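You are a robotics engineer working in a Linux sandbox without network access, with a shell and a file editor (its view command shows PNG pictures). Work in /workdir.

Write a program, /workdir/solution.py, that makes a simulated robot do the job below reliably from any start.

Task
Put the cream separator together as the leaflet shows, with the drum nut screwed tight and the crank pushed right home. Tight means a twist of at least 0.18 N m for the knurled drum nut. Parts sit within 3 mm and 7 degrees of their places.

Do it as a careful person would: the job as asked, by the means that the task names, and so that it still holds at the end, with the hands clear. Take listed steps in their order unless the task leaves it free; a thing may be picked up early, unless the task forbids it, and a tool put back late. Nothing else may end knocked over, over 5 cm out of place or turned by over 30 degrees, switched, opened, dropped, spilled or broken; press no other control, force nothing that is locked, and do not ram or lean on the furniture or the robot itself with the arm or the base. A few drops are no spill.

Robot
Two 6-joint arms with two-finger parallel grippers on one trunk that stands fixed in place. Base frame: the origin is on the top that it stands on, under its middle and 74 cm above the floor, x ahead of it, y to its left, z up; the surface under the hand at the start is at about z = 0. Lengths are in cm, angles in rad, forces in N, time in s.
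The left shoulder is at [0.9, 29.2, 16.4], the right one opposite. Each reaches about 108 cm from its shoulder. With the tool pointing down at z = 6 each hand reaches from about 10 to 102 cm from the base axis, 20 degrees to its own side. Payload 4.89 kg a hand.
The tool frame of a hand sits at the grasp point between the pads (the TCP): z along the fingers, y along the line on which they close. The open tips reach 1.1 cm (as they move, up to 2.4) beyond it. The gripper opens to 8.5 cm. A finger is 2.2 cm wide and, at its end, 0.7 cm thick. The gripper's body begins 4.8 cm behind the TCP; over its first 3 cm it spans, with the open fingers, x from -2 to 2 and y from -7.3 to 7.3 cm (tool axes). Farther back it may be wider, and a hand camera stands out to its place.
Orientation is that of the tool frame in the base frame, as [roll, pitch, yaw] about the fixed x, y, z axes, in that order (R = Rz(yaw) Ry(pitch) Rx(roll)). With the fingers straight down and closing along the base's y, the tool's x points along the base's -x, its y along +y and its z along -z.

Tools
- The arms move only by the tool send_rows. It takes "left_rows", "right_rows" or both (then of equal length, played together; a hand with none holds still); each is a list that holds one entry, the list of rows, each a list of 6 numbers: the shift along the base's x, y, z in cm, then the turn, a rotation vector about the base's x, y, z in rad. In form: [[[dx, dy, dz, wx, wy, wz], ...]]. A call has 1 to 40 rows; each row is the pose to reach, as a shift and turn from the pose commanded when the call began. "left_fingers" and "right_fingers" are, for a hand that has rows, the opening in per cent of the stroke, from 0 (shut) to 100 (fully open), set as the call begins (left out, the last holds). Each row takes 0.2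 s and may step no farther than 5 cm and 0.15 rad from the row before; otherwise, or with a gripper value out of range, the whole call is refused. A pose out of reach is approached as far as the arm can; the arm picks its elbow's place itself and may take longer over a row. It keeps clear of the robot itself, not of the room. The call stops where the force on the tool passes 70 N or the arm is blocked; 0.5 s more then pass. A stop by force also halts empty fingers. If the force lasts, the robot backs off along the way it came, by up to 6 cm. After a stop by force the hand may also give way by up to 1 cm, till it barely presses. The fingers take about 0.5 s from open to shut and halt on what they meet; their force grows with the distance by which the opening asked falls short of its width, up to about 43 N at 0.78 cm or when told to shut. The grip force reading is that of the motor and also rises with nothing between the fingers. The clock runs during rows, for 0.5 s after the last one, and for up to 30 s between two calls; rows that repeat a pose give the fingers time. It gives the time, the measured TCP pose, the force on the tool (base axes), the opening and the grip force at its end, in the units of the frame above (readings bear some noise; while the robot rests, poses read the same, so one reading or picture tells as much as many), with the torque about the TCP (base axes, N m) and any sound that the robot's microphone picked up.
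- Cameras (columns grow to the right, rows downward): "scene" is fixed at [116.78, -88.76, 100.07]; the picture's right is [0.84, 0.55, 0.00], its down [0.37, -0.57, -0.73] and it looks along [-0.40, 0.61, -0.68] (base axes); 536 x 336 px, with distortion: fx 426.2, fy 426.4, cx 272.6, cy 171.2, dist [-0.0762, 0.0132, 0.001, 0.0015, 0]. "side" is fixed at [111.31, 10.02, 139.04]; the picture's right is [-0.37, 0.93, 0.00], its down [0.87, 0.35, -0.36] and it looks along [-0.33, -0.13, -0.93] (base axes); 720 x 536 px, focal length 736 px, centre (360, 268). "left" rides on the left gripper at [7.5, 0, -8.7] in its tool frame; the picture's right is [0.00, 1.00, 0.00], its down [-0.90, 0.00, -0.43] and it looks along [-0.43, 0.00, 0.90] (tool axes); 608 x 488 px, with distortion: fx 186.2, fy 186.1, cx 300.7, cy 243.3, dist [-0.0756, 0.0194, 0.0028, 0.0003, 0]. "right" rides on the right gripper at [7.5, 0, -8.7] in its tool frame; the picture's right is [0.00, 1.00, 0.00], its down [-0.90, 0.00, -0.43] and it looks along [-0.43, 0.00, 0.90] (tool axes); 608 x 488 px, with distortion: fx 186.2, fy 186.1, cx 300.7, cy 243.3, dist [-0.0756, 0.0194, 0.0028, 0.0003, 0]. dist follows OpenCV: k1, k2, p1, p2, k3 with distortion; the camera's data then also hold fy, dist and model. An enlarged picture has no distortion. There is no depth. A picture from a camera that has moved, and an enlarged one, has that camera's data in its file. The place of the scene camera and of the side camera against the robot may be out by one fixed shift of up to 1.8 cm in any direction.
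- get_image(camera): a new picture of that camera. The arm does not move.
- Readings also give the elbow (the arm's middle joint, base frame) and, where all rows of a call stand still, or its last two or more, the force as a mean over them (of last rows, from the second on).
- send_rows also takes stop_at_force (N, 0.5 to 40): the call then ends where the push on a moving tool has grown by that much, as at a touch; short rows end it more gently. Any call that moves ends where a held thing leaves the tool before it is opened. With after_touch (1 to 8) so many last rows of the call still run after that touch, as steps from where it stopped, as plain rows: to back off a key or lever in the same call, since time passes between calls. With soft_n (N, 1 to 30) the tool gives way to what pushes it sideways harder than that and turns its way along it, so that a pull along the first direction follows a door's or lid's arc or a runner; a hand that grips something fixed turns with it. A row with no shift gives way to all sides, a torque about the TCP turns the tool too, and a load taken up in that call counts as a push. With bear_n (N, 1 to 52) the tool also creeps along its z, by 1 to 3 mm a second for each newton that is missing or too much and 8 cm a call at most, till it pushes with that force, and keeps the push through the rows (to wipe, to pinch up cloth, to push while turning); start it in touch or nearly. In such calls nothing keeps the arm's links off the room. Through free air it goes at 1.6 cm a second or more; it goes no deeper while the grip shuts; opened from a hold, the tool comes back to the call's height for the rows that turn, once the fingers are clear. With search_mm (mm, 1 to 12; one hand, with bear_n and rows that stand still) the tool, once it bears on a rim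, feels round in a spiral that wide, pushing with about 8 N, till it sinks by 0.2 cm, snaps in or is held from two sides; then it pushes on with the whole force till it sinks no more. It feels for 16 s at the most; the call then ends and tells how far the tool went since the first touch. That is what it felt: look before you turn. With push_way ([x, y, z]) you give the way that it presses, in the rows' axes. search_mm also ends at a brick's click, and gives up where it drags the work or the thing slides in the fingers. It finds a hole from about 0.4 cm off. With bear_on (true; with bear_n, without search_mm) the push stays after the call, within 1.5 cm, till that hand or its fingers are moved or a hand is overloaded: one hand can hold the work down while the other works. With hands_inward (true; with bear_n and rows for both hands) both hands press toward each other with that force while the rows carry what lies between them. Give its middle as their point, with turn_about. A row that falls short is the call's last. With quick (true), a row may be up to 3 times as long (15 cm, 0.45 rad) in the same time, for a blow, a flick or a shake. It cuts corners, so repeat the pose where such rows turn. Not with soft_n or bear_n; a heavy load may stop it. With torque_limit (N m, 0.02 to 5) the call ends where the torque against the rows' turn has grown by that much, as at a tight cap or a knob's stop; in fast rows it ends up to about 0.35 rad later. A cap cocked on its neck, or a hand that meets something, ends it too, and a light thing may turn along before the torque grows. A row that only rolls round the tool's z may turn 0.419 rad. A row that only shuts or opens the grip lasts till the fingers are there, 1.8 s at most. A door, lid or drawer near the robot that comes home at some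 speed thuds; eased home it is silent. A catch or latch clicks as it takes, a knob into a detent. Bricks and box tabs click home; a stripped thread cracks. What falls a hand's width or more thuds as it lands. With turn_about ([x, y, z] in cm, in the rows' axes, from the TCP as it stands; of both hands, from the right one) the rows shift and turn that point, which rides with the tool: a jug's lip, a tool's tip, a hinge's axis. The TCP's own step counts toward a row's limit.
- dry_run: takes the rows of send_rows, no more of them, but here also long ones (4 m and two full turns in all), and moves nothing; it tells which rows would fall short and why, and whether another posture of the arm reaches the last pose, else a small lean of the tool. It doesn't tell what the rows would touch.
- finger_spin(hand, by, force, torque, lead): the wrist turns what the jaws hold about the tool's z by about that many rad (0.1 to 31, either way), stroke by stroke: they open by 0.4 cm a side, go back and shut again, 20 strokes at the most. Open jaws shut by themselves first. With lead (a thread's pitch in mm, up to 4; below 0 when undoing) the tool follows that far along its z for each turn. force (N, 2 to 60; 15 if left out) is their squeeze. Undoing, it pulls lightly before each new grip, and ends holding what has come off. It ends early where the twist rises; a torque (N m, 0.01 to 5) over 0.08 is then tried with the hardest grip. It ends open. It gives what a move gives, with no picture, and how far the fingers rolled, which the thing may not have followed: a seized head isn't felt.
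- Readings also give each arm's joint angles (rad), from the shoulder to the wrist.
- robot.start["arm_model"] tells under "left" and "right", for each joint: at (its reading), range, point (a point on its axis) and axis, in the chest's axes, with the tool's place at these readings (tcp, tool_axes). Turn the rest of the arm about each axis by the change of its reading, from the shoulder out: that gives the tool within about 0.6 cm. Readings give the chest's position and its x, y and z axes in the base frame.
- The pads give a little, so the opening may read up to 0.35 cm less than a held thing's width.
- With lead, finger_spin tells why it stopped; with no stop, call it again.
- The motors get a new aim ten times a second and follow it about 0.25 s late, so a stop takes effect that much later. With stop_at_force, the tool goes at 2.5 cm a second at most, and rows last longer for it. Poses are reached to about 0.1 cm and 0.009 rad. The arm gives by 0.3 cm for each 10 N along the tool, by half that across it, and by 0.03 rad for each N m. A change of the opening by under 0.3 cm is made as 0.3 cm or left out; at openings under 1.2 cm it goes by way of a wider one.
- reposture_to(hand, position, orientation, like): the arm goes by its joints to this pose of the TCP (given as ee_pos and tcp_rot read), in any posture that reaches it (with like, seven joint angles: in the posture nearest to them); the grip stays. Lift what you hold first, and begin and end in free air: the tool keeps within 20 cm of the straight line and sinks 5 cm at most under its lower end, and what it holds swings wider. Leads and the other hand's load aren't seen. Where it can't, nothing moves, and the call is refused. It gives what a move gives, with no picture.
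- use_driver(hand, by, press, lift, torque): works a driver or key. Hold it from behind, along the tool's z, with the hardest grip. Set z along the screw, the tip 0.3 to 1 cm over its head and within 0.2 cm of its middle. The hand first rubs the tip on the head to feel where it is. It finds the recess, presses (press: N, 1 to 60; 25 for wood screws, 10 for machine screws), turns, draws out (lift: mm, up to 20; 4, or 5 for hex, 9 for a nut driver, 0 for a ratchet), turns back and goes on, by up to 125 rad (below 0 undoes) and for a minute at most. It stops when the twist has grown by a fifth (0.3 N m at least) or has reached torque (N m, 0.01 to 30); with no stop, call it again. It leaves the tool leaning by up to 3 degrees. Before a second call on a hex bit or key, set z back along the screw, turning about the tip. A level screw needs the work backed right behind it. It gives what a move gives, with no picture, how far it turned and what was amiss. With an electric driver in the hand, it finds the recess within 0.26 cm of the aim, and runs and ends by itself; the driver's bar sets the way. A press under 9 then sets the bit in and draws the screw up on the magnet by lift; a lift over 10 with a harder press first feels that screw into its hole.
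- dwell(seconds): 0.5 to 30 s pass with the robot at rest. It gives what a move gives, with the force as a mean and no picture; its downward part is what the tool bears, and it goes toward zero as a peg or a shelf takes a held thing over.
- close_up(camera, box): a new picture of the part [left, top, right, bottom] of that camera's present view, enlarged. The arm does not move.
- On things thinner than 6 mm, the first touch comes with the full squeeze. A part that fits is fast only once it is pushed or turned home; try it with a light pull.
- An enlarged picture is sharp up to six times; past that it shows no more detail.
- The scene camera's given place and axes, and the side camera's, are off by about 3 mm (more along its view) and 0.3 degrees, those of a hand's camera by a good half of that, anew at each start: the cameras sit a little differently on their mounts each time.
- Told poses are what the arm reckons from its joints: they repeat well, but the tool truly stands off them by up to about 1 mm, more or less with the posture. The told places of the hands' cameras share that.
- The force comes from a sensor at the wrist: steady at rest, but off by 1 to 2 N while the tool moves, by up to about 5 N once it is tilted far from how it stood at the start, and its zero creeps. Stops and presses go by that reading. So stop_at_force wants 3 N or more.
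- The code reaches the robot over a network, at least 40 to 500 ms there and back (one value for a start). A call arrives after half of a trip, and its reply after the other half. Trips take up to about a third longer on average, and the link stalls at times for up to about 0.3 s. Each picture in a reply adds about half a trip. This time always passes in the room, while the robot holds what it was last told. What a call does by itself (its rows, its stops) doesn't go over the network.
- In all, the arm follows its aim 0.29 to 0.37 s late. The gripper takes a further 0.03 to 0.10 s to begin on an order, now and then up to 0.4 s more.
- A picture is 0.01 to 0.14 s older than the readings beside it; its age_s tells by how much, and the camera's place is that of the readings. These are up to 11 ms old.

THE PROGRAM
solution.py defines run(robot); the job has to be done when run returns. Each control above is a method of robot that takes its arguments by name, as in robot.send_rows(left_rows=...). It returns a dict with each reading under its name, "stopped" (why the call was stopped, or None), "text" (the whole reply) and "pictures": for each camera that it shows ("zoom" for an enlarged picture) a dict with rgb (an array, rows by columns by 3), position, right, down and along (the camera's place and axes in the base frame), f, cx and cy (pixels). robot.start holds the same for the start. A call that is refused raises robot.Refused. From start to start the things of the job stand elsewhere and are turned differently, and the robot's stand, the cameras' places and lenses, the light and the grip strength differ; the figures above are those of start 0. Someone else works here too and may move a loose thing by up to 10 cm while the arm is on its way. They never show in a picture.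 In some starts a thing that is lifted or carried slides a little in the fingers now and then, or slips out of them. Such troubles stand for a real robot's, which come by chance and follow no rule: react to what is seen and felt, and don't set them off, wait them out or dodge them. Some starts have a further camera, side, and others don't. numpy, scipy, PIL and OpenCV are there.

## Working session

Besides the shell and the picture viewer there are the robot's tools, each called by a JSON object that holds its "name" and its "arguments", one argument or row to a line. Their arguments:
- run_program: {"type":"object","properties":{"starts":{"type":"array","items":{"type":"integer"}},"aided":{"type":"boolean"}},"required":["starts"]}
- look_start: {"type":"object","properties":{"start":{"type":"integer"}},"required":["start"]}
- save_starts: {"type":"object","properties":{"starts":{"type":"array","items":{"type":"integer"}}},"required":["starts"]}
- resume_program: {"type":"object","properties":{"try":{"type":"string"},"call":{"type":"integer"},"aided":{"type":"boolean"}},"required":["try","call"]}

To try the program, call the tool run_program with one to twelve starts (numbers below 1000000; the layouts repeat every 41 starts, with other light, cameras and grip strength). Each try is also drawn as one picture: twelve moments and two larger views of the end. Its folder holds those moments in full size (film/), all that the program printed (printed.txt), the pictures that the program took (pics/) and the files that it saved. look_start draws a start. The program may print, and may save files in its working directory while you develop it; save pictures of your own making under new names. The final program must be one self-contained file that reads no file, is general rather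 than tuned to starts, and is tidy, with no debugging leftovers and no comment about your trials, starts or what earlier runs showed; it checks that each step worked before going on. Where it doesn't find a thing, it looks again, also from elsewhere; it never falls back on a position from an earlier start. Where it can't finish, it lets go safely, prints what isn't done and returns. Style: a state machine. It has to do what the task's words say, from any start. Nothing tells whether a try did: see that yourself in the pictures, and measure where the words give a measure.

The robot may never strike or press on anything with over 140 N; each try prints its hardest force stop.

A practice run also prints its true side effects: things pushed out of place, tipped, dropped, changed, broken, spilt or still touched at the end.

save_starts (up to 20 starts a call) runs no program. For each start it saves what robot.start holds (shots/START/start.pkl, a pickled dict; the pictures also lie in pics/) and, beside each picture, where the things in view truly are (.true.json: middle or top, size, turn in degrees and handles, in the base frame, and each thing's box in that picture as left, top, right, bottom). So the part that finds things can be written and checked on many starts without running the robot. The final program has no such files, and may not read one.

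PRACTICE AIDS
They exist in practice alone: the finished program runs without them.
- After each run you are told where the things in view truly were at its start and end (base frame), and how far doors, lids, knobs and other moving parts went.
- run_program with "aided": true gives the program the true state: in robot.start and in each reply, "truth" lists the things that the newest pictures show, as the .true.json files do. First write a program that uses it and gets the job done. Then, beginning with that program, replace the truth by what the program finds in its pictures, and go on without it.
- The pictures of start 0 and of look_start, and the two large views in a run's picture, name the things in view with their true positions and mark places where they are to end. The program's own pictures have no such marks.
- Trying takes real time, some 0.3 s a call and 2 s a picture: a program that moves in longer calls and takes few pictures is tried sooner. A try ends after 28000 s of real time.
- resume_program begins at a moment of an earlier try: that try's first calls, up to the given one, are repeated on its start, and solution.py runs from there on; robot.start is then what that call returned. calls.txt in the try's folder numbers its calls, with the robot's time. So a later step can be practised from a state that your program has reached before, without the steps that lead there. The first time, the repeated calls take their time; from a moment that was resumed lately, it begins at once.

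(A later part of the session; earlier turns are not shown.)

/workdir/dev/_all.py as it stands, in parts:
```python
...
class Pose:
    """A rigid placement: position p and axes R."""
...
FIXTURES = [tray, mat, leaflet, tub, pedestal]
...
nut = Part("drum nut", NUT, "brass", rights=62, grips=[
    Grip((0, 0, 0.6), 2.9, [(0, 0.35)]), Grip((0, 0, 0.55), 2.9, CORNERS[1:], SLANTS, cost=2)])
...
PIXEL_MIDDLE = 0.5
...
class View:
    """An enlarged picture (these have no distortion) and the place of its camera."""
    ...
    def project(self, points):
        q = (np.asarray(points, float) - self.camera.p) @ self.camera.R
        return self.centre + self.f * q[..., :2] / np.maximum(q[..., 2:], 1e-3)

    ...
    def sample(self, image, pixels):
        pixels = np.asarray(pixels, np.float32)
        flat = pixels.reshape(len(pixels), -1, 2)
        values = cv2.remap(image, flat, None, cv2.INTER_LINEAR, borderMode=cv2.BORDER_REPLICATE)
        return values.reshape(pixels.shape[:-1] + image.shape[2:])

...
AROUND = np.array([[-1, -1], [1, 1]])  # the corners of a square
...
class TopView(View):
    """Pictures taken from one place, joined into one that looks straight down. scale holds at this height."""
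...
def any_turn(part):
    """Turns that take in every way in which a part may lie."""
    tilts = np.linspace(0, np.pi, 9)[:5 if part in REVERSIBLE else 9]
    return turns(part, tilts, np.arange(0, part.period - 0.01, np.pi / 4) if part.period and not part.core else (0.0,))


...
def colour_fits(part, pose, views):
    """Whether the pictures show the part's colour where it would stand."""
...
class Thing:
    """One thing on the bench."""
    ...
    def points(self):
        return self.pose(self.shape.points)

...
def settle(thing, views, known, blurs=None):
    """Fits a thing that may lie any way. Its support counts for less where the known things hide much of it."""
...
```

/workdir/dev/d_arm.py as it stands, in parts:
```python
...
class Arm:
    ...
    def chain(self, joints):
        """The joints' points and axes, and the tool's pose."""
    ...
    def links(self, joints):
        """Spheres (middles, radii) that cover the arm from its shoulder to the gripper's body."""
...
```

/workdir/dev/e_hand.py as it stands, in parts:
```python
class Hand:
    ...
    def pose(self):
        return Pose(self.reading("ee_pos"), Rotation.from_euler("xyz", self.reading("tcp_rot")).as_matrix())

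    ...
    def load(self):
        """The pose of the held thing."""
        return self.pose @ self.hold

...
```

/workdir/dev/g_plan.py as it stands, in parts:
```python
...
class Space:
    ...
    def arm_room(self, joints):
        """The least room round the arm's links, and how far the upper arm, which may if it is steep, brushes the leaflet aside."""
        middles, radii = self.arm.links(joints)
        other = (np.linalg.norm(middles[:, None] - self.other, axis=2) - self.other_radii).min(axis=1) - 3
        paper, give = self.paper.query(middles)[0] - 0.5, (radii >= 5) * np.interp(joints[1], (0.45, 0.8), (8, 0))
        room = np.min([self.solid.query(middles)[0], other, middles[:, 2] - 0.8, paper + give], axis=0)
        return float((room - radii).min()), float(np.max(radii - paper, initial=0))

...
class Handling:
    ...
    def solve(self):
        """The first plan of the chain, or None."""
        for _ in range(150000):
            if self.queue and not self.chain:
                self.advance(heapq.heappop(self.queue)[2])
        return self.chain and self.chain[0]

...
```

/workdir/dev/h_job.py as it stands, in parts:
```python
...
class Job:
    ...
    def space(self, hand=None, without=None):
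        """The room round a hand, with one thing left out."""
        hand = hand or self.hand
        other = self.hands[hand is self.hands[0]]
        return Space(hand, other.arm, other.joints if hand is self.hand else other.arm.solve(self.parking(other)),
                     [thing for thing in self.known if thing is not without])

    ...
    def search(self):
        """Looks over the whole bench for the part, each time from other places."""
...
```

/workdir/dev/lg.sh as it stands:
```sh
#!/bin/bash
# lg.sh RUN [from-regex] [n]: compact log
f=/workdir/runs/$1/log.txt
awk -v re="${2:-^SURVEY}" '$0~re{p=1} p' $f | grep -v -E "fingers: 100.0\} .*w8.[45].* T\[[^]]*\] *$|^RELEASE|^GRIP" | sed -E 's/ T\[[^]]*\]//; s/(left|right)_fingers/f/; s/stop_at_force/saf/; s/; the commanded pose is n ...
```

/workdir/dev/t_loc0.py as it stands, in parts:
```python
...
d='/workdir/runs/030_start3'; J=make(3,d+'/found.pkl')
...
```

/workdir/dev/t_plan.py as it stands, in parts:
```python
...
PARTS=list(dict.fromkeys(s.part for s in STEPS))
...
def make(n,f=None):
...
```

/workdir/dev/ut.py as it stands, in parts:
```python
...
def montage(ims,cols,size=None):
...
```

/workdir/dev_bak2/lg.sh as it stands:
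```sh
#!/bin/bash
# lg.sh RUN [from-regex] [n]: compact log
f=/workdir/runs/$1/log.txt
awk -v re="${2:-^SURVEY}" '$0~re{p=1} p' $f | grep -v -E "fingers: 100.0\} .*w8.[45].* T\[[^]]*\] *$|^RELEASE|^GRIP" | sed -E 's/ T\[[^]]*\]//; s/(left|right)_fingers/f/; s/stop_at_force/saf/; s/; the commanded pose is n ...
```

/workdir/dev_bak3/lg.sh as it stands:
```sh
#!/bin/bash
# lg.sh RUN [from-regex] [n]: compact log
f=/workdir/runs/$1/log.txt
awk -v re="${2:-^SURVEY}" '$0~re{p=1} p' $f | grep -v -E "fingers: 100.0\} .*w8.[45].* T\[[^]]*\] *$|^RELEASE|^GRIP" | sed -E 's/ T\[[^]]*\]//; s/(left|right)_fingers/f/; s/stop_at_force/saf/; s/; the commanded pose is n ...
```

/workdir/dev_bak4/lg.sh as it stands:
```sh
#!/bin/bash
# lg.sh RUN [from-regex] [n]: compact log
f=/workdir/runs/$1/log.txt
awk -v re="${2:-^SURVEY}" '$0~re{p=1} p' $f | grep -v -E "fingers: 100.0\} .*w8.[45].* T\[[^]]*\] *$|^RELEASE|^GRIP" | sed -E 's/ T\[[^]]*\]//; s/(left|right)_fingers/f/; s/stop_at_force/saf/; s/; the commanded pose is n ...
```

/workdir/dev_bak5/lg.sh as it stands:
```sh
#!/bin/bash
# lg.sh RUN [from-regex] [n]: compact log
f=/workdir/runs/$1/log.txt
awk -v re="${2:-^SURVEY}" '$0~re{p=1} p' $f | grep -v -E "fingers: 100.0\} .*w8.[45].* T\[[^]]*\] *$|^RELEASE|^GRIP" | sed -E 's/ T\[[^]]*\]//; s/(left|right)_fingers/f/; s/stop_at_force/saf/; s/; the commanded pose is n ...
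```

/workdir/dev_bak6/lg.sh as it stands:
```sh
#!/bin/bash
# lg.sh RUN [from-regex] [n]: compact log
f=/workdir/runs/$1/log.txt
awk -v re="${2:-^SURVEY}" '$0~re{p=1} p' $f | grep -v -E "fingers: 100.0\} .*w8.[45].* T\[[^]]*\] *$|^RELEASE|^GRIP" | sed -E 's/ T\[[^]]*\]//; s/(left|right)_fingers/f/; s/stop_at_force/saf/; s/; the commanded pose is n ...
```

```bash
cd /workdir/runs; for d in 042_start*; do echo "$d $(grep -c 'leant on' $d/log.txt) $(grep -o 'so far: [0-9]* N' $d/log.txt | tail -1) $(grep -A12 '^REVIEW' $d/log.txt | grep 'fit stopper' | sed -E 's/.*-> //')"; done; grep -B1 "leant on" 042_start*/log.txt | cut -c1-170 | head -30; grep "calib\|leaflet" 042_start42/log.txt | cut -c1-420 | head -4; grep -n "LEAFLET" -A3 ../dev/b_parts.py; ls 042_start42/film; cd ../dev;  W=170 ./lg.sh 042_start42 "^CHOOSE steel spout" 60 | grep -v "^ fit\|recheck\|locate" | head -50
```

```text
042_start42 10 so far: 53 N [49.63, 14.77, 19.59] y17 t2.7 err [0.12, -0.11, -0.16] t6 #315
042_start46 0  
042_start50 1  [60.44, 1.87, 19.49] y-24 t0.1 err [0.05, 0.08, -0.26] t0 #224
042_start51 0  
042_start53 0  [44.77, 7.33, 19.54] y87 t2.2 err [-0.16, 0.05, -0.22] t4 #331
042_start54 0  
042_start56 0  
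042_start57 0  [56.05, -4.45, 19.48] y104 t0.2 err [-0.06, -0.05, -0.27] t0 #238
042_start58 0  
042_start59 3  [44.1, 16.86, 19.59] y-99 t0.1 err [0.0, 0.15, -0.16] t0 #259
042_start42/log.txt-APPROACH steel spout left t=934 c312
042_start42/log.txt:    c313  {left_fingers: 100.0} -> [62.38, 51.41, 11.33] w8.48 F[-0.6, -0.9, 0.3] T[0.12, -0.1, 0.01]  the left upper arm leant on something, up to 4 
--
042_start42/log.txt-APPROACH steel spout left t=1022 c336
042_start42/log.txt:    c337  {left_fingers: 100.0} -> [67.08, 54.52, 11.05] w8.52 F[-0.8, -1.4, 0.3] T[0.17, -0.1, 0.02]  the left upper arm leant on something, up to 7 
042_start42/log.txt-      fit steel spout s0.56 n509 d[0.15, 0.01, -0.07] -> [65.18, 54.48, 0.77] y-72 t11.7  #148
042_start42/log.txt:    c339  {} -> [65.31, 53.79, 10.99] w8.52 F[-0.2, -1.1, 0.4] T[0.17, -0.03, 0.02]  the left upper arm leant on something, up to 4 N
--
042_start42/log.txt-GRIP steel spout left t=1047 c341
042_start42/log.txt:    c342  {left_fingers: 100.0} -> [66.68, 54.52, 8.6] w8.52 F[-0.6, -1.5, 0.6] T[0.18, -0.08, -0.01]  the left upper arm leant on something, up to 9 
042_start42/log.txt:    c343  {stop_at_force: 4.0} -> [66.4, 54.63, 7.15] w8.52 F[-0.4, -1.2, 0.6] T[0.19, -0.07, 0.03]  the left upper arm leant on something, up to 7 N
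--
042_start42/log.txt-    c488  {right_fingers: 32.94} -> [36.26, 47.9, 8.61] w2.75 F[1.7, -1.6, 1.7] T[0.08, 0.27, 0.16]  
042_start42/log.txt:    c489  {stop_at_force: 4.0} -> [37.26, 49.94, 5.16] w2.75 F[1.7, -1.5, 2.2] T[0.03, 0.27, 0.15]  the right upper arm leant on something, up to 43 N
042_start42/log.txt:    c490  {stop_at_force: 5.0} -> [37.26, 49.86, 4.75] w2.75 F[1.9, -1.5, 1.7] T[0.06, 0.3, 0.17]  the right upper arm leant on something, up to 50 N 
042_start42/log.txt:    c491  {right_fingers: 0.0} -> [37.25, 49.89, 4.73] w1.80 F[2.0, -1.5, 1.7] T[0.09, 0.32, 0.16]  the right upper arm leant on something, up to 54 N
042_start42/log.txt:    c492  {} -> [37.13, 49.8, 6.78] w1.80 F[1.9, -1.4, 0.1] T[0.07, 0.3, 0.16] load [37.31, 50.2, 2.85] y3 t0.3 the right upper arm leant on something
042_start42/log.txt-CARRY tank right t=1555 c492
042_start42/log.txt:    c493  {} -> [49.18, 14.47, 24.73] w1.80 F[1.6, -1.0, 0.8] T[0.01, 0.3, 0.15] load [49.47, 14.82, 20.8] y-12 t0.1 the right upper arm leant on some
--
042_start50/log.txt-    c208  {stop_at_force: 4.0} -> [73.21, -45.67, 4.16] w3.64 F[-0.4, 0.5, -0.1] T[-0.07, -0.05, 0.01]  
042_start50/log.txt:    c209  {right_fingers: 25.88} -> [73.28, -45.69, 4.28] w2.55 F[-0.3, -0.0, 2.0] T[-0.02, -0.05, 0.01]  the right upper arm leant on something, up t
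--
042_start59/log.txt-GRIP steel spout left t=795 c288
042_start59/log.txt:    c289  {left_fingers: 100.0} -> [62.34, 33.95, 8.84] w8.47 F[0.5, -0.6, 0.2] T[0.08, 0.07, 0.01]  the left upper arm leant on something, up to 14 N
042_start59/log.txt:    c290  {stop_at_force: 4.0} -> [62.4, 33.95, 7.32] w8.47 F[0.7, 0.3, -0.2] T[-0.04, 0.11, 0.0]  the left upper arm leant on something, up to 18 N
042_start59/log.txt:    c291  {left_fingers: 0.0} -> [62.41, 33.95, 7.35] w7.94 F[0.6, 0.2, 0.0] T[-0.04, 0.1, 0.0]  the left upper arm leant on something, up to 4 N
   calib right [-0.07, 0.18, 0.12] [0.12, -0.1, -0.04]
   calib left [0.2, 0.16, -0.07] [-0.02, 0.24, 0.08]
   stand [49.57, 14.78, 0.04] y11 t0.0 0.37; leaflet [27.23, 12.28, -0.0] y2 t0.0 0.32; mat [46.76, 44.92, 0.02] y0 t0.0 0.33; tray [34.35, -20.22, 0.1] y0 t0.0 0.49; tub [22.47, 67.6, -0.0] y1 t0.0 0.29; pedestal [34.35, -20.22, 0.1] y0 t0.0 1.00; seal [34.34, -20.22, 1.87] y-0 t1.0 0.77; cone disc [59.55, -11.78, 1.64] y-0 t0.3 0.74; cone disc [59.55, -20.19, 1.64] y0 t0.4 0.73; cone disc [51.15, -11.8, 1.71] y0 t0
99:LEAFLET = Shape(Block((-0.3, -21, 0.2), (0, 21, 30.2), Pose(R=turn(-Y * np.pi / 6))))
00_0s.png
01_60s.png
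02_150s.png
03_246s.png
04_383s.png
05_594s.png
06_884s.png
07_1188s.png
08_1479s.png
09_1844s.png
10_2284s.png
11_2704s.png
CHOOSE steel spout right t=926 c311
 plan left cost 7.60 lean 0 [62.4,51.41,7.34] j [-0.4,0.4,1.9,2.3,1.6,0.3] cpu 2.2
APPROACH steel spout left t=934 c312
 c313  {f: 100.0} -> [62.38,51.41,11.33] w8.48 F[-0.6,-0.9,0.3]  the left upper arm leant on something,up to 4 N
 plan left cost 6.94 lean 0 [62.71,51.46,7.36] j [-0.4,0.4,1.9,2.2,1.6,1.9] cpu 3.9
 c318  {saf: 4.0} -> [62.73,51.44,7.37] w8.48 F[-0.4,-0.8,0.4]  
 c319  {f: 0.0} -> [62.7,51.43,7.32] w0.80 F[-0.3,-1.1,3.2]  stopped in row 3 (left hand): the held thing left the tool
 c320  {f: 0.0} -> [62.72,51.43,7.32] w0.80 F[-0.5,-0.6,0.4]  
steel spout: the fingers missed it
CHOOSE steel spout left t=958 c322
 plan left cost 6.97 lean 0 [62.71,51.46,7.36] j [-0.4,0.4,1.9,2.2,1.6,2.4] cpu 2.5
APPROACH steel spout left t=958 c322
steel spout: it isn't where it was
 plan left cost 6.97 lean 0 [62.71,51.46,7.36] j [-0.4,0.4,1.9,2.2,1.6,2.4] cpu 2.2
HUNT steel spout left t=963 c324
CHOOSE steel spout left t=1022 c336
 plan left cost 7.35 lean 11 [66.29,54.51,7.13] j [-0.4,0.5,1.6,1.9,1.6,2.6] cpu 3.3
APPROACH steel spout left t=1022 c336
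 c337  {f: 100.0} -> [67.08,54.52,11.05] w8.52 F[-0.8,-1.4,0.3]  the left upper arm leant on something,up to 7 N
 c339  {} -> [65.31,53.79,10.99] w8.52 F[-0.2,-1.1,0.4]  the left upper arm leant on something,up to 4 N
 plan left cost 7.57 lean 11 [66.4,54.59,7.13] j [-0.4,0.5,1.6,1.9,1.6,-0.3] cpu 7.6
 c342  {f: 100.0} -> [66.68,54.52,8.6] w8.52 F[-0.6,-1.5,0.6]  the left upper arm leant on something,up to 9 N
 c343  {saf: 4.0} -> [66.4,54.63,7.15] w8.52 F[-0.4,-1.2,0.6]  the left upper arm leant on something,up to 7 N
 c344  {f: 0.0} -> [66.4,54.64,7.12] w0.80 F[-0.1,-1.0,1.8]  
steel spout: the fingers missed it
CHOOSE steel spout left t=1068 c346
 plan left cost 7.59 lean 11 [66.4,54.59,7.13] j [-0.4,0.5,1.6,1.9,1.6,0.2] cpu 3.1
APPROACH steel spout left t=1068 c346
steel spout: it isn't where it was
 plan left cost 7.59 lean 11 [66.4,54.59,7.13] j [-0.4,0.5,1.6,1.9,1.6,0.2] cpu 2.2
HUNT steel spout left t=1074 c348
CHOOSE steel spout left t=1119 c360
 plan left cost 8.23 lean 12 [66.76,50.66,7.14] j [-0.3,0.5,1.6,1.9,1.6,2.5] cpu 2.7
APPROACH steel spout left t=1119 c360
 plan left cost 8.47 lean 12 [66.81,50.76,7.14] j [-0.3,0.5,1.6,1.9,1.6,-0.9] cpu 8.2
 c367  {saf: 4.0} -> [66.83,50.75,7.12] w8.48 F[-0.4,-0.8,0.6]  
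 c368  {f: 0.0} -> [67.22,50.82,8.26] w0.32 F[2.4,-1.4,10.7]  
steel spout: the fingers missed it
DRAG steel spout left t=1158 c370
 c371  {f: 0.0} -> [65.21,46.62,11.87] w0.00 F[-1.0,-0.3,-0.1]  
 c372  {saf: 3.0} -> [65.22,46.63,8.56] w0.00 F[-0.8,-0.4,0.8]  
 c373  {bear_n: 4.0,soft_n: 8.0} -> [63.17,43.16,7.23] w0.00 F[-0.4,-0.1,0.5]  
steel spout: there is no room to take it
HUNT steel spout left t=1172 c374
```

```bash
cd /workdir/dev; sed -n 66,99p b_parts.py; cat > t_w42.py <<'E'
from t_plan import *
J=make(1,'/workdir/runs/042_start42/found.pkl')
h=J.hands[0]; sp=J.space(h)
j=np.array([1.1,1.1,0.8,2.4,1.6,0.0])
P=h.arm.chain(j)[2]; P=Pose([37.26,49.86,4.75],P.R); j=h.arm.solve(P,j); print(j, sp.arm_room(j))
m,r=h.arm.links(j); d=sp.paper.query(m)[0]-r
for a,b,c in list(zip(m,r,d))[:34]: print(np.round(a,1),b,round(c,1))
print(np.round(h.arm.chain(j)[0],1))
L=[t for t in J.fixtures if t.part is leaflet][0]; print(np.round(L.pose(L.shape.hull),1)[::3])
E
python3 t_w42.py;  W=170 ./lg.sh 042_start42 "^CHOOSE steel spout" 14 | grep " fit"
```

```text
BRASS_CONE = Shape(Lathe([(2.36, 0), (2.6, 0), (1.31, 1.27), (1.31, 1.42), (1.0, 1.42), (1.0, 2.2), (0.66, 2.2),
                          (0.66, 1.25), (1.22, 1.25), (2.36, 0)]))
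HOOD = Shape(Lathe([(2.83, 0), (3, 0), (3, 4), (1.5, 5.5), (1.5, 6.3), (0.65, 6.3), (0.65, 6.15), (2.73, 3.9),
                    (2.73, 0.15), (2.83, 0)], plain=(7,)))
NUT = Shape(Lathe([(0.63, 0), (1.5, 0), (1.5, 1.0), (1.45, 1.1), (0.63, 1.1), (0.63, 0)], plain=(2,)))
STEEL_SPOUT = Shape(
    Lathe([(4.11, 0), (4.3, 0), (4.3, 5), (3.95, 5), (3.95, 5.6), (3.79, 5.8), (3.65, 5.8), (3.65, 5), (4.01, 4.7),
           (4.01, 0.15), (4.11, 0)], plain=(8,)),
    rod((4.2, 0, 3.5), (9.15, 0, 2.95), 0.65), rod((9.15, 0, 2.95), (10, 0, 2), 0.65))
CREAM_SPOUT = Shape(
    Lathe([(4.11, 0), (4.3, 0), (4.3, 3.55), (2.42, 4.85), (2.42, 5.92), (2.18, 5.92), (2.06, 5.77), (2.06, 4.85),
           (4.01, 3.45), (4.01, 0.15), (4.11, 0)], plain=(8,)),
    rod((4.2, 0, 2.6), (9.15, 0, 2.05), 0.68), rod((9.15, 0, 2.05), (10.1, 0, 1), 0.68))
CHAMBER = Shape(Lathe([(0, 0), (1.85, 0), (2.03, 0.3), (2.03, 0.7), (2.9, 0.7), (2.9, 3.18), (2.78, 3.3), (2.6, 3.3),
                       (2.6, 1), (0, 1)], plain=(2,)))
FLOAT = Shape(Lathe([(0, 0), (2.05, 0), (2.2, 0.15), (2.2, 0.82), (2.05, 1.02), (0.6, 1.02), (0.6, 1.9), (0.5, 2),
                     (0, 2)]))
TANK = Shape(Lathe([(0, 0.8), (3.05, 0.8), (3.11, 0), (3.35, 0), (3.35, 0.8), (6.28, 2.73), (6.7, 6.2), (6.83, 6.4),
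                    (6.67, 6.6), (6.5, 6.35), (6.08, 2.78), (3.08, 1), (0.9, 1), (0.9, 2.6), (0.62, 2.6), (0.62, 1),
                    (0, 1)], plain=(6, 8)))
STOPPER = Shape(Lathe([(0, 0), (0.33, 0), (0.5, 0.3), (0.5, 6.3)]), Block((-1.7, -0.57, 6.3), (1.7, 0.57, 7.5), trim=0.15))
# The crank's origin is the mouth of its socket; x runs out along the shaft, z from the handle to the hub.
CRANK = Shape(Block((0, -1, -1), (2.4, 1, 1)), Block((1.5, -0.55, -5.85), (2.4, 0.55, -1), trim=0.15),
              Lathe([(0, 0), (0.7, 0), (1, 0.45), (1, 3.75), (0.7, 4.2), (0, 4.2)], Pose((2.4, 0, -5), ALONG_X), plain=(2, 3)))
PEG = [(0.95, 0.8), (0.95, 2.9), (0.72, 2.9), (0.72, 3.3), (0, 3.3)]
PEDESTAL = Shape(Lathe([(2.64, 0.8), (2.64, 1.7), (2.08, 1.7), (2.08, 2.1), (0, 2.1)]))  # the seal's, at the tray's origin
HOLDER = np.array([8.4, 8.4, 0.8])  # the foot of the stopper's holder
TRAY = Shape(
    Block((-4.25, -12.65, 0), (29.45, 21.05, 0.8)), Block((-0.42, -8.82, 0.8), (0.42, -7.98, 1.7)),
    Block(HOLDER - [1.12, 1.12, 0], HOLDER + [1.12, 1.12, 1.6]),
    *[Lathe(PEG, Pose((x, y, 0))) for x in (16.8, 25.2) for y in (-8.4, 0, 8.4, 16.8)])
MAT = Shape(Block((-16.85, -12.45, 0), (16.85, 12.45, 0.8)))
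TUB = Shape(Block((-13.4, -8.1, 0), (13.4, 8.1, 8), trim=2))
LEAFLET = Shape(Block((-0.3, -21, 0.2), (0, 21, 30.2), Pose(R=turn(-Y * np.pi / 6))))
[1.11349289 1.147622   0.75196112 2.39920089 1.60646747 0.01184801] (1.202490010644313, 0.0)
[  6.  -42.   16.4] 6.0 28.5
[  4.  -41.   16.4] 6.0 28.1
[  2.  -40.   16.4] 6.0 27.9
[ -0.1 -39.   16.4] 6.0 27.7
[ -2.1 -38.   16.4] 6.0 27.7
[ -4.1 -37.   16.4] 6.0 27.8
[ -6.1 -36.   16.4] 6.0 28.1
[ -8.2 -35.   16.4] 6.0 28.5
[ -6.4 -35.9  16.4] 5.0 29.1
[ -5.4 -34.   17.4] 5.0 26.8
[ -4.5 -32.1  18.3] 5.0 24.5
[ -3.5 -30.1  19.3] 5.0 22.3
[ -2.6 -28.2  20.3] 5.0 20.0
[ -1.6 -26.3  21.2] 5.0 17.7
[ -0.7 -24.3  22.2] 5.0 15.5
[  0.3 -22.4  23.2] 5.0 13.3
[  1.2 -20.5  24.2] 5.0 11.2
[  2.2 -18.5  25.1] 5.0 9.1
[  3.1 -16.6  26.1] 5.0 7.2
[  4.1 -14.7  27.1] 5.0 5.3
[  5.  -12.7  28. ] 5.0 3.7
[  6.  -10.8  29. ] 5.0 2.5
[ 7.  -8.9 30. ] 5.0 1.8
[ 7.9 -6.9 30.9] 5.0 1.7
[ 8.9 -5.  31.9] 5.0 1.9
[ 9.8 -3.1 32.9] 5.0 2.3
[10.8 -1.1 33.9] 5.0 2.9
[ 9.  -0.3 33.9] 6.0 2.5
[10.9 -1.2 33.9] 6.0 1.9
[12.9 -2.2 33.9] 6.0 1.7
[14.8 -3.2 33.9] 6.0 2.0
[16.8 -4.1 33.9] 6.0 2.8
[18.8 -5.1 33.9] 6.0 3.8
[20.7 -6.  33.9] 6.0 5.1
[[  6.  -42.   16.4]
 [ -6.4 -35.9  16.4]
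 [ 22.5  -6.9  33.9]
 [ 38.9  26.4  21.2]
 [ 27.5  32.   21.2]
 [ 33.8  44.   17.2]]
[[27.5 -8.7  0. ]
 [12.8 -9.2 26.2]
 [26.5 33.3  0.2]]
 fit steel spout s0.54 n503 d[0.27,0.0,0.06] -> [62.67,51.45,1.0] y-92 t0.3  #142
 fit steel spout s0.47 n504 d[-0.03,-0.01,0.11] -> [62.7,51.48,0.91] y-92 t0.0  #143
 fit steel spout s0.55 n978 d[0.03,0.01,-0.05] -> [62.7,51.46,0.95] y-92 t0.1  #144
```

```bash
cd /workdir/runs/042_start42; python3 ../../dev/ut.py /tmp/a.png 2 1 film/08_1479s.png pics/000_scene.png; ls pics | grep -i "side\|scene" | head; python3 -c "
import cv2;print(cv2.imread('film/08_1479s.png').shape)"
```

```text
000_scene.json
000_scene.png
000_side.json
000_side.png
(400, 640, 3)
```

View /tmp/a.png

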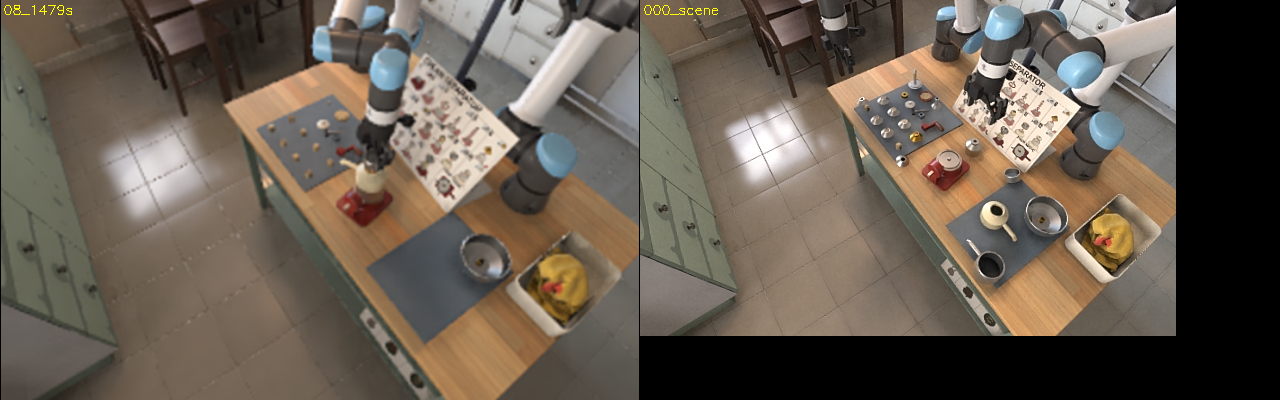

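```bash
cd /workdir/runs; for d in 042_start* 039_start* 038_start* 037_start*; do grep -q "^CHOOSE stopper" $d/log.txt || continue; echo "== $d  (other losses: $(grep 'left the fingers' $d/log.txt | grep -vc stopper))"; awk '/^CHOOSE stopper/{p=1} /^CHOOSE crank/{p=0} p' $d/log.txt | awk '/plan/{pl=$0} /^GRIP/{g=1; print pl} g&&/fingers: 0.0/{print; g=0} /left the tool/{print} /^stopper:/{print} /^AIM/{a=1} a&&/fit stopper/{print; a=0}' | sed -E 's/ T\[[^]]*\]//; s/, /,/g; s/^ +/ /; s/ j \[.*//; s/ F\[[^]]*\]//; s/\{.*\}//; s/ #[0-9]+//; s/stopped in row ([0-9]+).*/LEFT row \1/; s/hardest.*//; s/plan (left|right) cost [0-9.]+//; s/-> //' | head -9| tr '\n' '|' | cut -c1-520; echo; done
```

```text
== 042_start42  (other losses: 2)
  lean 60 [45.48,-16.34,3.1]| c511   [45.48,-16.37,3.12] w3.40  | c513   [53.49,-5.34,19.22] w0.00 load [47.04,-3.99,13.88] y108 t60.0 |stopper: it has left the fingers|  lean 44 [57.0,-8.24,3.52]| c551   [56.91,-8.24,3.48] w1.00  | fit stopper s0.38 n165 d[0.02,-0.09,-0.05] [49.49,14.43,22.74] y-169 t1.2 err [0.07,-0.19,-0.01] t1|

== 042_start46  (other losses: 3)
  lean 33 [67.07,-19.68,3.57]| c434   [67.04,-19.7,3.62] w3.39  | c436   [62.62,-6.02,24.94] w0.00 load [62.63,-1.75,18.45] y39 t46.3 heard: thud,thud | LEFT row 11|stopper: it has left the fingers|stopper: not found|stopper: it isn't in its place|stopper: not found|stopper: it isn't in its place|stopper: not found|

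== 042_start50  (other losses: 0)
  lean 45 [54.76,-33.58,3.29]| c370   [54.78,-33.58,3.31] w3.41  | fit stopper s0.51 n206 d[-0.19,-0.0,0.15] [60.18,1.87,22.83] y151 t1.7 err [-0.16,-0.14,-0.02] t1|

== 042_start53  (other losses: 2)
  lean 45 [45.29,-20.81,3.41]| c609   [45.26,-20.76,3.45] w3.40  | fit stopper s0.47 n243 d[0.34,0.06,0.06] [45.44,7.17,22.76] y88 t0.4 err [0.32,-0.02,-0.09] t1|

== 042_start57  (other losses: 0)
  lean 8 [57.13,-32.57,3.43]| c363   [57.13,-32.57,3.42] w3.41  |stopper: put down to be taken anew|  lean 44 [53.7,-48.29,3.41]| c376   [53.71,-48.33,3.37] w3.41  | fit stopper s0.53 n236 d[0.05,-0.18,-0.05] [56.2,-4.54,22.64] y108 t0.4 err [-0.02,-0.12,-0.01] t1|

== 042_start59  (other losses: 1)
  lean 41 [63.69,-8.5,3.47]| c401   [63.65,-8.5,3.46] w1.01  | c402   [63.62,-8.51,6.01] w0.00 load [68.61,-10.44,3.54] y-111 t85.9 LEFT row 6|stopper: it has left the fingers|  lean 26 [63.09,-8.24,3.56]| c427   [63.14,-8.2,3.54] w3.43  | fit stopper s0.48 n215 d[0.16,-0.03,-0.09] [44.24,16.64,22.67] y81 t2.5 err [-0.01,0.1,0.02] t3|

== 039_start1  (other losses: 1)
  lean 60 [45.37,-16.74,3.11]| c428   [45.39,-16.71,3.15] w3.39  | fit stopper s0.53 n220 d[-0.11,0.16,-0.22] [49.31,14.9,22.46] y-172 t4.2 err [0.02,-0.27,0.0] t2|

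== 039_start11  (other losses: 2)
  lean 7 [47.67,-11.87,9.53]| c445   [47.69,-11.95,9.52] w3.40  | fit stopper s0.40 n188 d[-0.38,-0.11,0.05] [47.63,19.43,22.75] y115 t3.9 err [0.38,0.19,-0.0] t7|

== 039_start14  (other losses: 0)
  lean 8 [53.11,-11.75,9.57]| c373   [53.09,-11.76,9.57] w3.40  | fit stopper s0.51 n223 d[-0.93,-0.13,-0.0] [54.38,11.53,22.68] y-86 t9.4 err [-0.0,-0.14,-0.02] t8| fit stopper s0.53 n228 d[0.13,0.02,-0.09] [55.55,11.8,22.52] y-87 t0.8 err [0.1,-0.11,-0.13] t2|

== 039_start2  (other losses: 2)
  lean 26 [55.56,-12.39,3.72]| c445   [55.53,-12.37,3.75] w1.00  |stopper: put down to be taken anew|stopper: there is no room to take it|  lean 34 [49.32,-25.51,3.46]| c476   [49.29,-25.48,3.47] w3.40  | fit stopper s0.42 n218 d[-0.02,0.13,-0.1] [57.28,10.48,22.64] y-169 t0.5 err [-0.04,0.25,-0.01] t1|

== 039_start4  (other losses: 3)
  lean 46 [72.72,-12.71,2.78]| c476   [72.79,-12.71,2.86] w3.43  | fit stopper s0.53 n239 d[0.29,-0.14,-0.05] [51.95,1.74,22.62] y27 t1.7 err [0.05,-0.21,-0.04] t2|

== 039_start6  (other losses: 1)
stopper: there is no room to take it|  lean 44 [55.16,-35.86,3.48]| c454   [55.13,-35.93,3.52] w3.39  | c456   [64.59,-17.84,24.91] w0.00 load [64.1,-14.09,17.77] y54 t38.3 heard: thud,thud,thud | LEFT row 16|stopper: it has left the fingers|stopper: not found|stopper: it isn't in its place|stopper: not found|stopper: it isn't in its place|

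== 039_start8  (other losses: 5)
  lean 7 [48.24,-20.89,9.53]| c412   [48.21,-20.9,9.56] w3.41  | fit stopper s0.36 n206 d[-0.12,-0.02,-0.03] [57.41,13.7,22.8] y88 t0.6 err [0.33,-0.04,-0.06] t8| fit stopper s0.52 n215 d[0.01,-0.02,0.12] [57.52,13.65,22.93] y83 t0.5 err [-0.11,-0.06,0.07] t1|

== 039_start9  (other losses: 2)
  lean 45 [55.06,-33.31,3.3]| c526   [55.07,-33.29,3.27] w3.41  | fit stopper s0.49 n260 d[0.16,0.1,0.05] [60.73,2.01,22.79] y154 t0.6 err [0.11,0.08,-0.06] t1|

== 038_start31  (other losses: 0)
stopper: there is no room to take it|  lean 46 [55.51,-8.17,3.62]| c264   [55.52,-8.15,3.62] w0.99  | fit stopper s0.46 n179 d[-0.0,0.4,0.01] [60.24,15.14,22.71] y-179 t3.7 err [-0.0,-0.0,-0.05] t2|

== 037_start13  (other losses: 0)
  lean 0 [42.64,-16.9,9.56]| c365   [42.65,-16.91,9.68] w3.40  | fit stopper s0.42 n206 d[-0.07,-0.06,0.12] [43.85,9.45,23.0] y88 t1.4 err [-0.15,-0.04,0.14] t1|

== 037_start20  (other losses: 4)
stopper: there is no room to take it|  lean 20 [51.95,-39.94,2.96]| c458   [51.94,-39.96,2.95] w1.01  |stopper: put down to be taken anew|stopper: there is no room to take it|stopper: there is no room to take it|  lean 44 [52.4,-32.52,3.36]| c503   [52.39,-32.62,3.37] w3.40  | c504   [52.37,-32.58,5.86] w0.00 load [52.38,-24.76,3.8] y180 t89.0 LEFT row 6|

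== 037_start28  (other losses: 0)
stopper: there is no room to take it|  lean 23 [44.23,-29.68,3.57]| c408   [44.23,-29.73,3.55] w3.44  | fit stopper s0.53 n188 d[-0.09,-0.14,-0.04] [42.52,6.93,22.64] y153 t1.5 err [-0.06,-0.03,-0.11] t1|

== 037_start3  (other losses: 0)
  lean 7 [43.86,-21.69,9.43]| c399   [43.83,-21.63,9.43] w3.39  | fit stopper s0.52 n205 d[0.17,-0.77,-0.08] [50.44,7.78,22.74] y-155 t7.5 err [-0.06,0.03,-0.24] t7|

== 037_start31  (other losses: 3)
stopper: there is no room to take it|  lean 45 [55.45,-8.15,3.44]| c439   [55.45,-8.12,3.49] w0.99  | fit stopper s0.44 n177 d[-0.02,0.09,0.01] [60.09,14.78,22.69] y179 t3.2 err [-0.06,-0.03,-0.07] t1|
```

```bash
cd /workdir/runs; cat > /tmp/st.py <<'E'
import glob,re,collections
G=collections.Counter(); L=collections.Counter(); rows=[]
for f in sorted(glob.glob('/workdir/runs/0[34]*/log.txt')):
    t=open(f).read().split('\n'); 
    if not any('left the fingers' in l for l in t): continue
    st=None; lastc=''
    for i,l in enumerate(t):
        m=re.match(r'([A-Z_]+) (.*) (left|right) t=(\d+)',l)
        if m:
            st=m.group(1); part=m.group(2)
            if st=='GRIP': G[part]+=1
        if 'left the tool' in l: lastc=l
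        if 'LOST at' in l:
            L[part]+=1; rows.append((part,st,f.split('/')[3],re.search(r'LOST at (\[.*?\])',l).group(1),(re.search(r'row \d+',lastc) or [''])[0])); lastc=''
for p in G: print(p,G[p],L[p],round(L[p]/G[p],2))
for r in sorted(rows): print(*r)
E
python3 /tmp/st.py
```

```text
drum bottom 25 1 0.04
seal 27 2 0.07
distributor 20 1 0.05
cone disc 164 15 0.09
brass cone 21 1 0.05
hood 19 2 0.11
drum nut 47 5 0.11
steel spout 19 1 0.05
cream spout 14 0 0.0
float chamber 15 0 0.0
float 17 2 0.12
tank 14 1 0.07
stopper 18 5 0.28
crank 57 11 0.19
brass cone CARRY 039_start9 [61.6, -3.0, 18.8] row 9
cone disc CARRY 037_start0 [50.4, 10.1, 18.3] row 17
cone disc CARRY 037_start20 [57.7, 1.0, 17.5] row 13
cone disc CARRY 037_start25 [58.2, -16.9, 11.8] row 10
cone disc CARRY 037_start31 [64.1, -22.5, 9.7] row 9
cone disc CARRY 039_start1 [56.0, 9.5, 14.1] row 8
cone disc CARRY 039_start2 [59.1, 7.6, 19.3] row 10
cone disc CARRY 039_start2 [63.5, 1.2, 16.2] row 15
cone disc CARRY 039_start4 [60.2, -17.8, 10.4] row 7
cone disc CARRY 039_start5 [49.3, 0.4, 18.0] row 16
cone disc CARRY 039_start5 [49.4, 0.4, 24.2] row 13
cone disc CARRY 039_start9 [67.3, -6.4, 13.9] row 8
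cone disc CARRY 042_start46 [60.1, -11.5, 14.4] row 13
cone disc CARRY 042_start53 [45.4, 6.5, 19.2] row 15
cone disc INSERT 037_start20 [54.8, 4.3, 13.0] row 12
cone disc SET_DOWN 039_start5 [58.3, -1.8, 11.7] row 20
crank CARRY 039_start4 [47.1, -19.0, 24.8] row 9
crank CARRY 039_start8 [48.2, -8.6, 5.8] row 9
crank CARRY 042_start42 [43.3, -5.2, 37.1] row 18
crank GRIP 039_start8 [42.8, -3.2, 5.2] row 6
crank SET_DOWN 037_start20 [44.9, -12.7, 3.9] row 6
crank SET_DOWN 037_start20 [58.8, 27.3, 7.1] row 19
crank SET_DOWN 037_start31 [48.1, -7.0, 6.7] row 6
crank SET_DOWN 037_start31 [52.6, -3.0, 6.4] row 5
crank SET_DOWN 039_start8 [43.4, -4.5, 4.7] row 8
crank SET_DOWN 039_start8 [45.7, -8.2, 7.3] row 11
crank SET_DOWN 042_start42 [40.1, 1.5, 4.9] row 7
distributor CARRY 039_start6 [44.9, -25.5, 9.3] row 5
drum bottom CARRY 039_start4 [50.6, -21.1, 14.5] row 11
drum nut CARRY 037_start25 [47.8, 6.6, 19.2] row 19
drum nut GRIP 039_start11 [48.8, -25.6, 3.9] row 6
drum nut GRIP 042_start51 [54.8, -48.1, 3.9] row 6
drum nut GRIP 042_start53 [40.4, -39.0, 3.6] row 6
drum nut SET_DOWN 042_start54 [44.4, 5.7, 20.0] row 20
float CARRY 037_start0 [50.6, 10.3, 22.4] row 23
float CARRY 039_start11 [57.3, -4.8, 15.7] row 12
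hood CARRY 042_start46 [42.6, -10.3, 14.1] row 8
hood GRIP 036_start0 [39.5, -13.3, 7.5] row 6
seal CARRY 039_start8 [42.6, -28.9, 8.8] row 5
seal GRIP 037_start25 [34.4, -26.5, 5.2] row 6
steel spout CARRY 042_start59 [50.8, 23.8, 19.4] row 9
stopper CARRY 039_start6 [65.1, -16.2, 20.7] row 16
stopper CARRY 042_start42 [50.3, -4.1, 15.8] row 11
stopper CARRY 042_start46 [63.4, -4.4, 21.0] row 11
stopper GRIP 037_start20 [52.4, -28.5, 3.9] row 6
stopper GRIP 042_start59 [65.1, -9.1, 3.8] row 6
tank GRIP 042_start46 [42.1, 39.6, 6.7] row 6
```

```bash
cd /workdir/dev; grep "missing" ../runs/042_start*/log.txt | sed -E 's/:.*missing/ missing/' | cut -c1-120; W=260 ./lg.sh 042_start53 "^CHOOSE drum nut" 400 | grep "locate\|^[A-Z]\|^drum\|recheck" | head -24; echo; W=170 ./lg.sh 042_start53 "^CHOOSE seal" 60 | grep -v "^ c[0-9]*  {f" | head -42
```

```text
../runs/042_start42/log.txt missing []
../runs/042_start42/log.txt missing []
../runs/042_start42/log.txt missing []
../runs/042_start42/log.txt missing ['crank']
../runs/042_start42/log.txt missing []
../runs/042_start46/log.txt missing []
../runs/042_start46/log.txt missing ['stopper']
../runs/042_start46/log.txt missing ['stopper']
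../runs/042_start46/log.txt missing ['stopper']
../runs/042_start46/log.txt missing ['stopper']
../runs/042_start50/log.txt missing []
../runs/042_start51/log.txt missing []
../runs/042_start53/log.txt missing ['drum nut']
../runs/042_start53/log.txt missing ['drum nut']
../runs/042_start53/log.txt missing ['drum nut']
../runs/042_start53/log.txt missing []
../runs/042_start54/log.txt missing []
../runs/042_start54/log.txt missing []
../runs/042_start54/log.txt missing ['drum nut', 'float']
../runs/042_start54/log.txt missing ['float']
../runs/042_start56/log.txt missing []
../runs/042_start56/log.txt missing ['seal', 'stopper']
../runs/042_start56/log.txt missing ['seal', 'stopper']
../runs/042_start56/log.txt missing ['seal', 'stopper']
../runs/042_start57/log.txt missing []
../runs/042_start59/log.txt missing []
CHOOSE drum nut right t=922 c374
SEARCH drum nut right t=922 c374
 locate L8 drum nut cpu5: 
 recheck crank moved [0.28,0.09,-0.32] 0.59
 locate L9 drum nut cpu9: 
drum nut: not found
INSPECT drum nut left t=945 c395
drum nut: it isn't in its place
HUNT drum nut left t=969 c402
 locate L10 drum nut cpu4: 
CHOOSE drum nut left t=984 c408
SEARCH drum nut left t=984 c408
 locate L11 drum nut cpu9: 
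 locate L12 drum nut cpu5: 
drum nut: not found
INSPECT drum nut right t=1014 c429
drum nut: it isn't in its place
HUNT drum nut right t=1032 c436
 locate L13 drum nut cpu4: 
CHOOSE drum nut right t=1047 c442
SEARCH drum nut right t=1047 c442
 locate L14 drum nut cpu5: [40.32,-38.81,0.58] y0 t17.3 0.69 ; [40.06,-39.11,0.47] y112 t16.9 0.41 
CHOOSE drum nut right t=1077 c458
APPROACH drum nut right t=1077 c458

CHOOSE seal right t=146 c69
 plan right cost 3.74 lean 45 [36.49,-27.18,5.13] j [0.2,0.3,2.0,1.6,1.8,-0.2] cpu 3.5
APPROACH seal right t=146 c69
 fit seal s0.81 n112 d[0.04,-0.0,-0.1] -> [34.31,-25.21,1.74] y-0 t0.6 err [-0.09,-0.0,0.04] t0 #10
 fit seal s0.83 n107 d[0.0,-0.0,0.0] -> [34.31,-25.2,1.7] y-0 t0.0 err [-0.09,-0.0,0.0] t0 #11
 plan right cost 4.11 lean 45 [33.7,-28.11,4.99] j [-0.2,0.2,2.2,1.7,1.3,0.2] cpu 3.3
TIP seal right t=154 c71
 c73  {saf: 4.0} -> [32.13,-29.12,4.02] w0.00 F[0.6,0.6,1.3]  
 c74  {saf: 4.0} -> [32.47,-28.33,4.13] w0.00 F[-0.1,0.2,0.9]  
 c77  {saf: 4.0} -> [36.47,-21.55,4.63] w0.00 F[-0.4,-0.4,0.9]  
 c78  {saf: 11.0} -> [36.44,-21.45,4.33] w0.00 F[0.3,0.5,0.3]  
APPROACH seal right t=179 c79
 fit seal s0.71 n108 d[0.12,-0.16,-0.01] -> [34.69,-24.91,1.69] y60 t5.2 err [-0.1,0.0,-0.01] t6 #12
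 fit seal s0.54 n98 d[0.01,0.02,-0.0] -> [34.7,-24.89,1.7] y60 t0.0 err [-0.1,0.01,-0.0] t6 #13
 fit seal s0.76 n209 d[-0.01,0.0,0.0] -> [34.67,-24.91,1.69] y60 t5.3 err [-0.11,-0.0,-0.01] t6 #14
 plan right cost 4.07 lean 45 [37.49,-23.98,4.98] j [0.6,0.3,2.2,2.0,2.2,-0.9] cpu 3.1
TIP seal right t=188 c83
 c85  {saf: 4.0} -> [39.09,-24.93,4.06] w0.00 F[-0.3,0.6,1.1]  
 c86  {saf: 4.0} -> [37.96,-24.89,4.07] w0.00 F[0.6,0.4,0.6]  
 c89  {saf: 4.0} -> [29.98,-24.89,4.52] w0.00 F[-0.6,0.4,0.8]  
 c90  {saf: 11.0} -> [29.74,-24.94,3.77] w0.00 F[-0.1,1.0,0.9]  
APPROACH seal right t=213 c91
 fit seal s0.75 n107 d[1.13,0.08,0.21] -> [34.94,-24.83,1.91] y-180 t5.4 err [-0.18,-0.03,0.31] t15 #15
 fit seal s0.74 n102 d[0.01,-0.02,-0.0] -> [34.93,-24.87,1.7] y-180 t0.0 err [-0.17,-0.07,0.1] t15 #16
 plan right cost 4.13 lean 45 [37.75,-23.95,4.99] j [0.5,0.3,2.2,2.0,2.2,-0.9] cpu 3.4
TIP seal right t=217 c93
 c95  {saf: 4.0} -> [34.92,-29.32,4.09] w0.00 F[-0.6,0.1,0.3]  
 c96  {saf: 4.0} -> [34.91,-28.37,4.09] w0.00 F[-0.1,-0.1,-0.1]  
 c99  {saf: 4.0} -> [35.0,-20.43,4.58] w0.00 F[0.0,0.1,0.1]  
 c100  {saf: 11.0} -> [34.9,-20.13,3.84] w0.00 F[0.0,0.2,0.7]  
APPROACH seal right t=243 c101
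 fit seal s0.71 n94 d[0.12,0.43,-0.14] -> [35.05,-23.79,1.56] y89 t15.9 err [-0.12,0.06,-0.05] t16 #17
 fit seal s0.73 n191 d[-0.01,-0.06,0.02] -> [35.04,-23.85,1.58] y89 t14.9 err [-0.13,-0.01,-0.02] t16 #18
seal: no way to take it
CHOOSE seal right t=251 c105
DRAG seal right t=251 c105
 c107  {saf: 3.0} -> [35.08,-21.4,3.77] w0.00 F[0.7,0.5,1.8]  
 c108  {bear_n: 4.0,soft_n: 8.0} -> [35.06,-17.36,3.66] w0.00 F[-1.8,-0.4,6.8]  
seal: there is no room to take it
HUNT seal right t=268 c109
 recheck distributor gone 0.00
 locate L3 seal cpu4: [34.73,-23.61,1.27] y-0 t16.3 0.69 err [-0.1,-0.1,-0.4] t17
```

```bash
cd /workdir/dev; cat t_loc0.py; cat > t_n53.py <<'E'
from t_plan import *
PB={p.name:p for p in PARTS+FIXTURES+[stand]}
def rv(d):
    v=View(dict(rgb=cv2.imdecode(d['jpg'],1),position=d['p'],right=d['R'][:,0],along=d['R'][:,2],f=d['f'],cx=d['centre'][0]+PIXEL_MIDDLE*0,cy=d['centre'][1])); v.centre=d['centre']; v.blinds=[]; return v
ims=[]
for n in (1,8,12,14):
    try: D=pickle.load(open(f'/workdir/runs/042_start53/loc{n:02d}.pkl','rb'))
    except Exception: continue
    S=[[rv(v) for v in s] for s in D['sights']]
    area=np.array([(36,-43),(45,-34)])
    tops=[TopView(s,0.0,area+4*AROUND) for s in S]
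    ims+=[t.rgb[:,:,::-1] for t in tops]
    P=Pose([40.32,-38.81,0.58])
    for R in any_turn(nut)[:1]:
        t=settle(Thing(nut,P),[v for s in S for v in s],[],(0.3,0.15,0.07))
        smp=np.vstack([v.sample(v.rgb,v.project(t.pose(nut.shape.points[::5]*0.9+0.1*nut.shape.middle))).reshape(-1,3) for v in tops]).T+6.
        print(n,D['part'],t.pose.p.round(2),round(np.degrees(t.pose.tilt)),round(t.support,2),colour_fits(nut,t.pose,tops),np.median((smp[1]-smp[2])/smp[1]),np.quantile((smp[1]-smp[2])/smp[1],[.25,.75]))
cv2.imwrite('/tmp/a.png',montage(ims,4,(300,300)))
E
python3 t_n53.py
```

```text
from t_plan import *
d='/workdir/runs/030_start3'; J=make(3,d+'/found.pkl')
fs=sorted(glob.glob(d+'/pics/*_zoom.png'))[9:17]
V=[View(load(f)) for f in fs]; print([np.round(v.eye).tolist() for v in V])
sights=[V[:4],V[4:]]
for part in (seal,stopper,disc):
    ts=[t for t in J.loose if t.part is part][0]; t0=time.time()
    r=locate(part,sights,ts.middle[:2]+13*AROUND,[t for t in J.known if t is not ts])
    print(part.name,len(any_turn(part)),'%.0fs'%(time.time()-t0),[(np.round(x.middle-ts.middle,1).tolist(),round(np.degrees(x.pose.tilt)),round(x.support,2)) for x in r[:3]],flush=True)
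1 drum nut [ 40.38 -38.84   0.66] 18 0.0 False 0.12249777319394309 [0.02306452 0.32911499]
8 drum nut [ 40.36 -38.81   0.63] 16 0.0 False 0.242028567306305 [0.01849425 0.36555982]
12 drum nut [ 40.34 -38.82   0.55] 17 0.0 False 0.12092543471853817 [0.06903183 0.47612086]
14 drum nut [ 40.32 -38.83   0.57] 16 0.68 True 0.4540104356267443 [0.03394454 0.497835  ]
```

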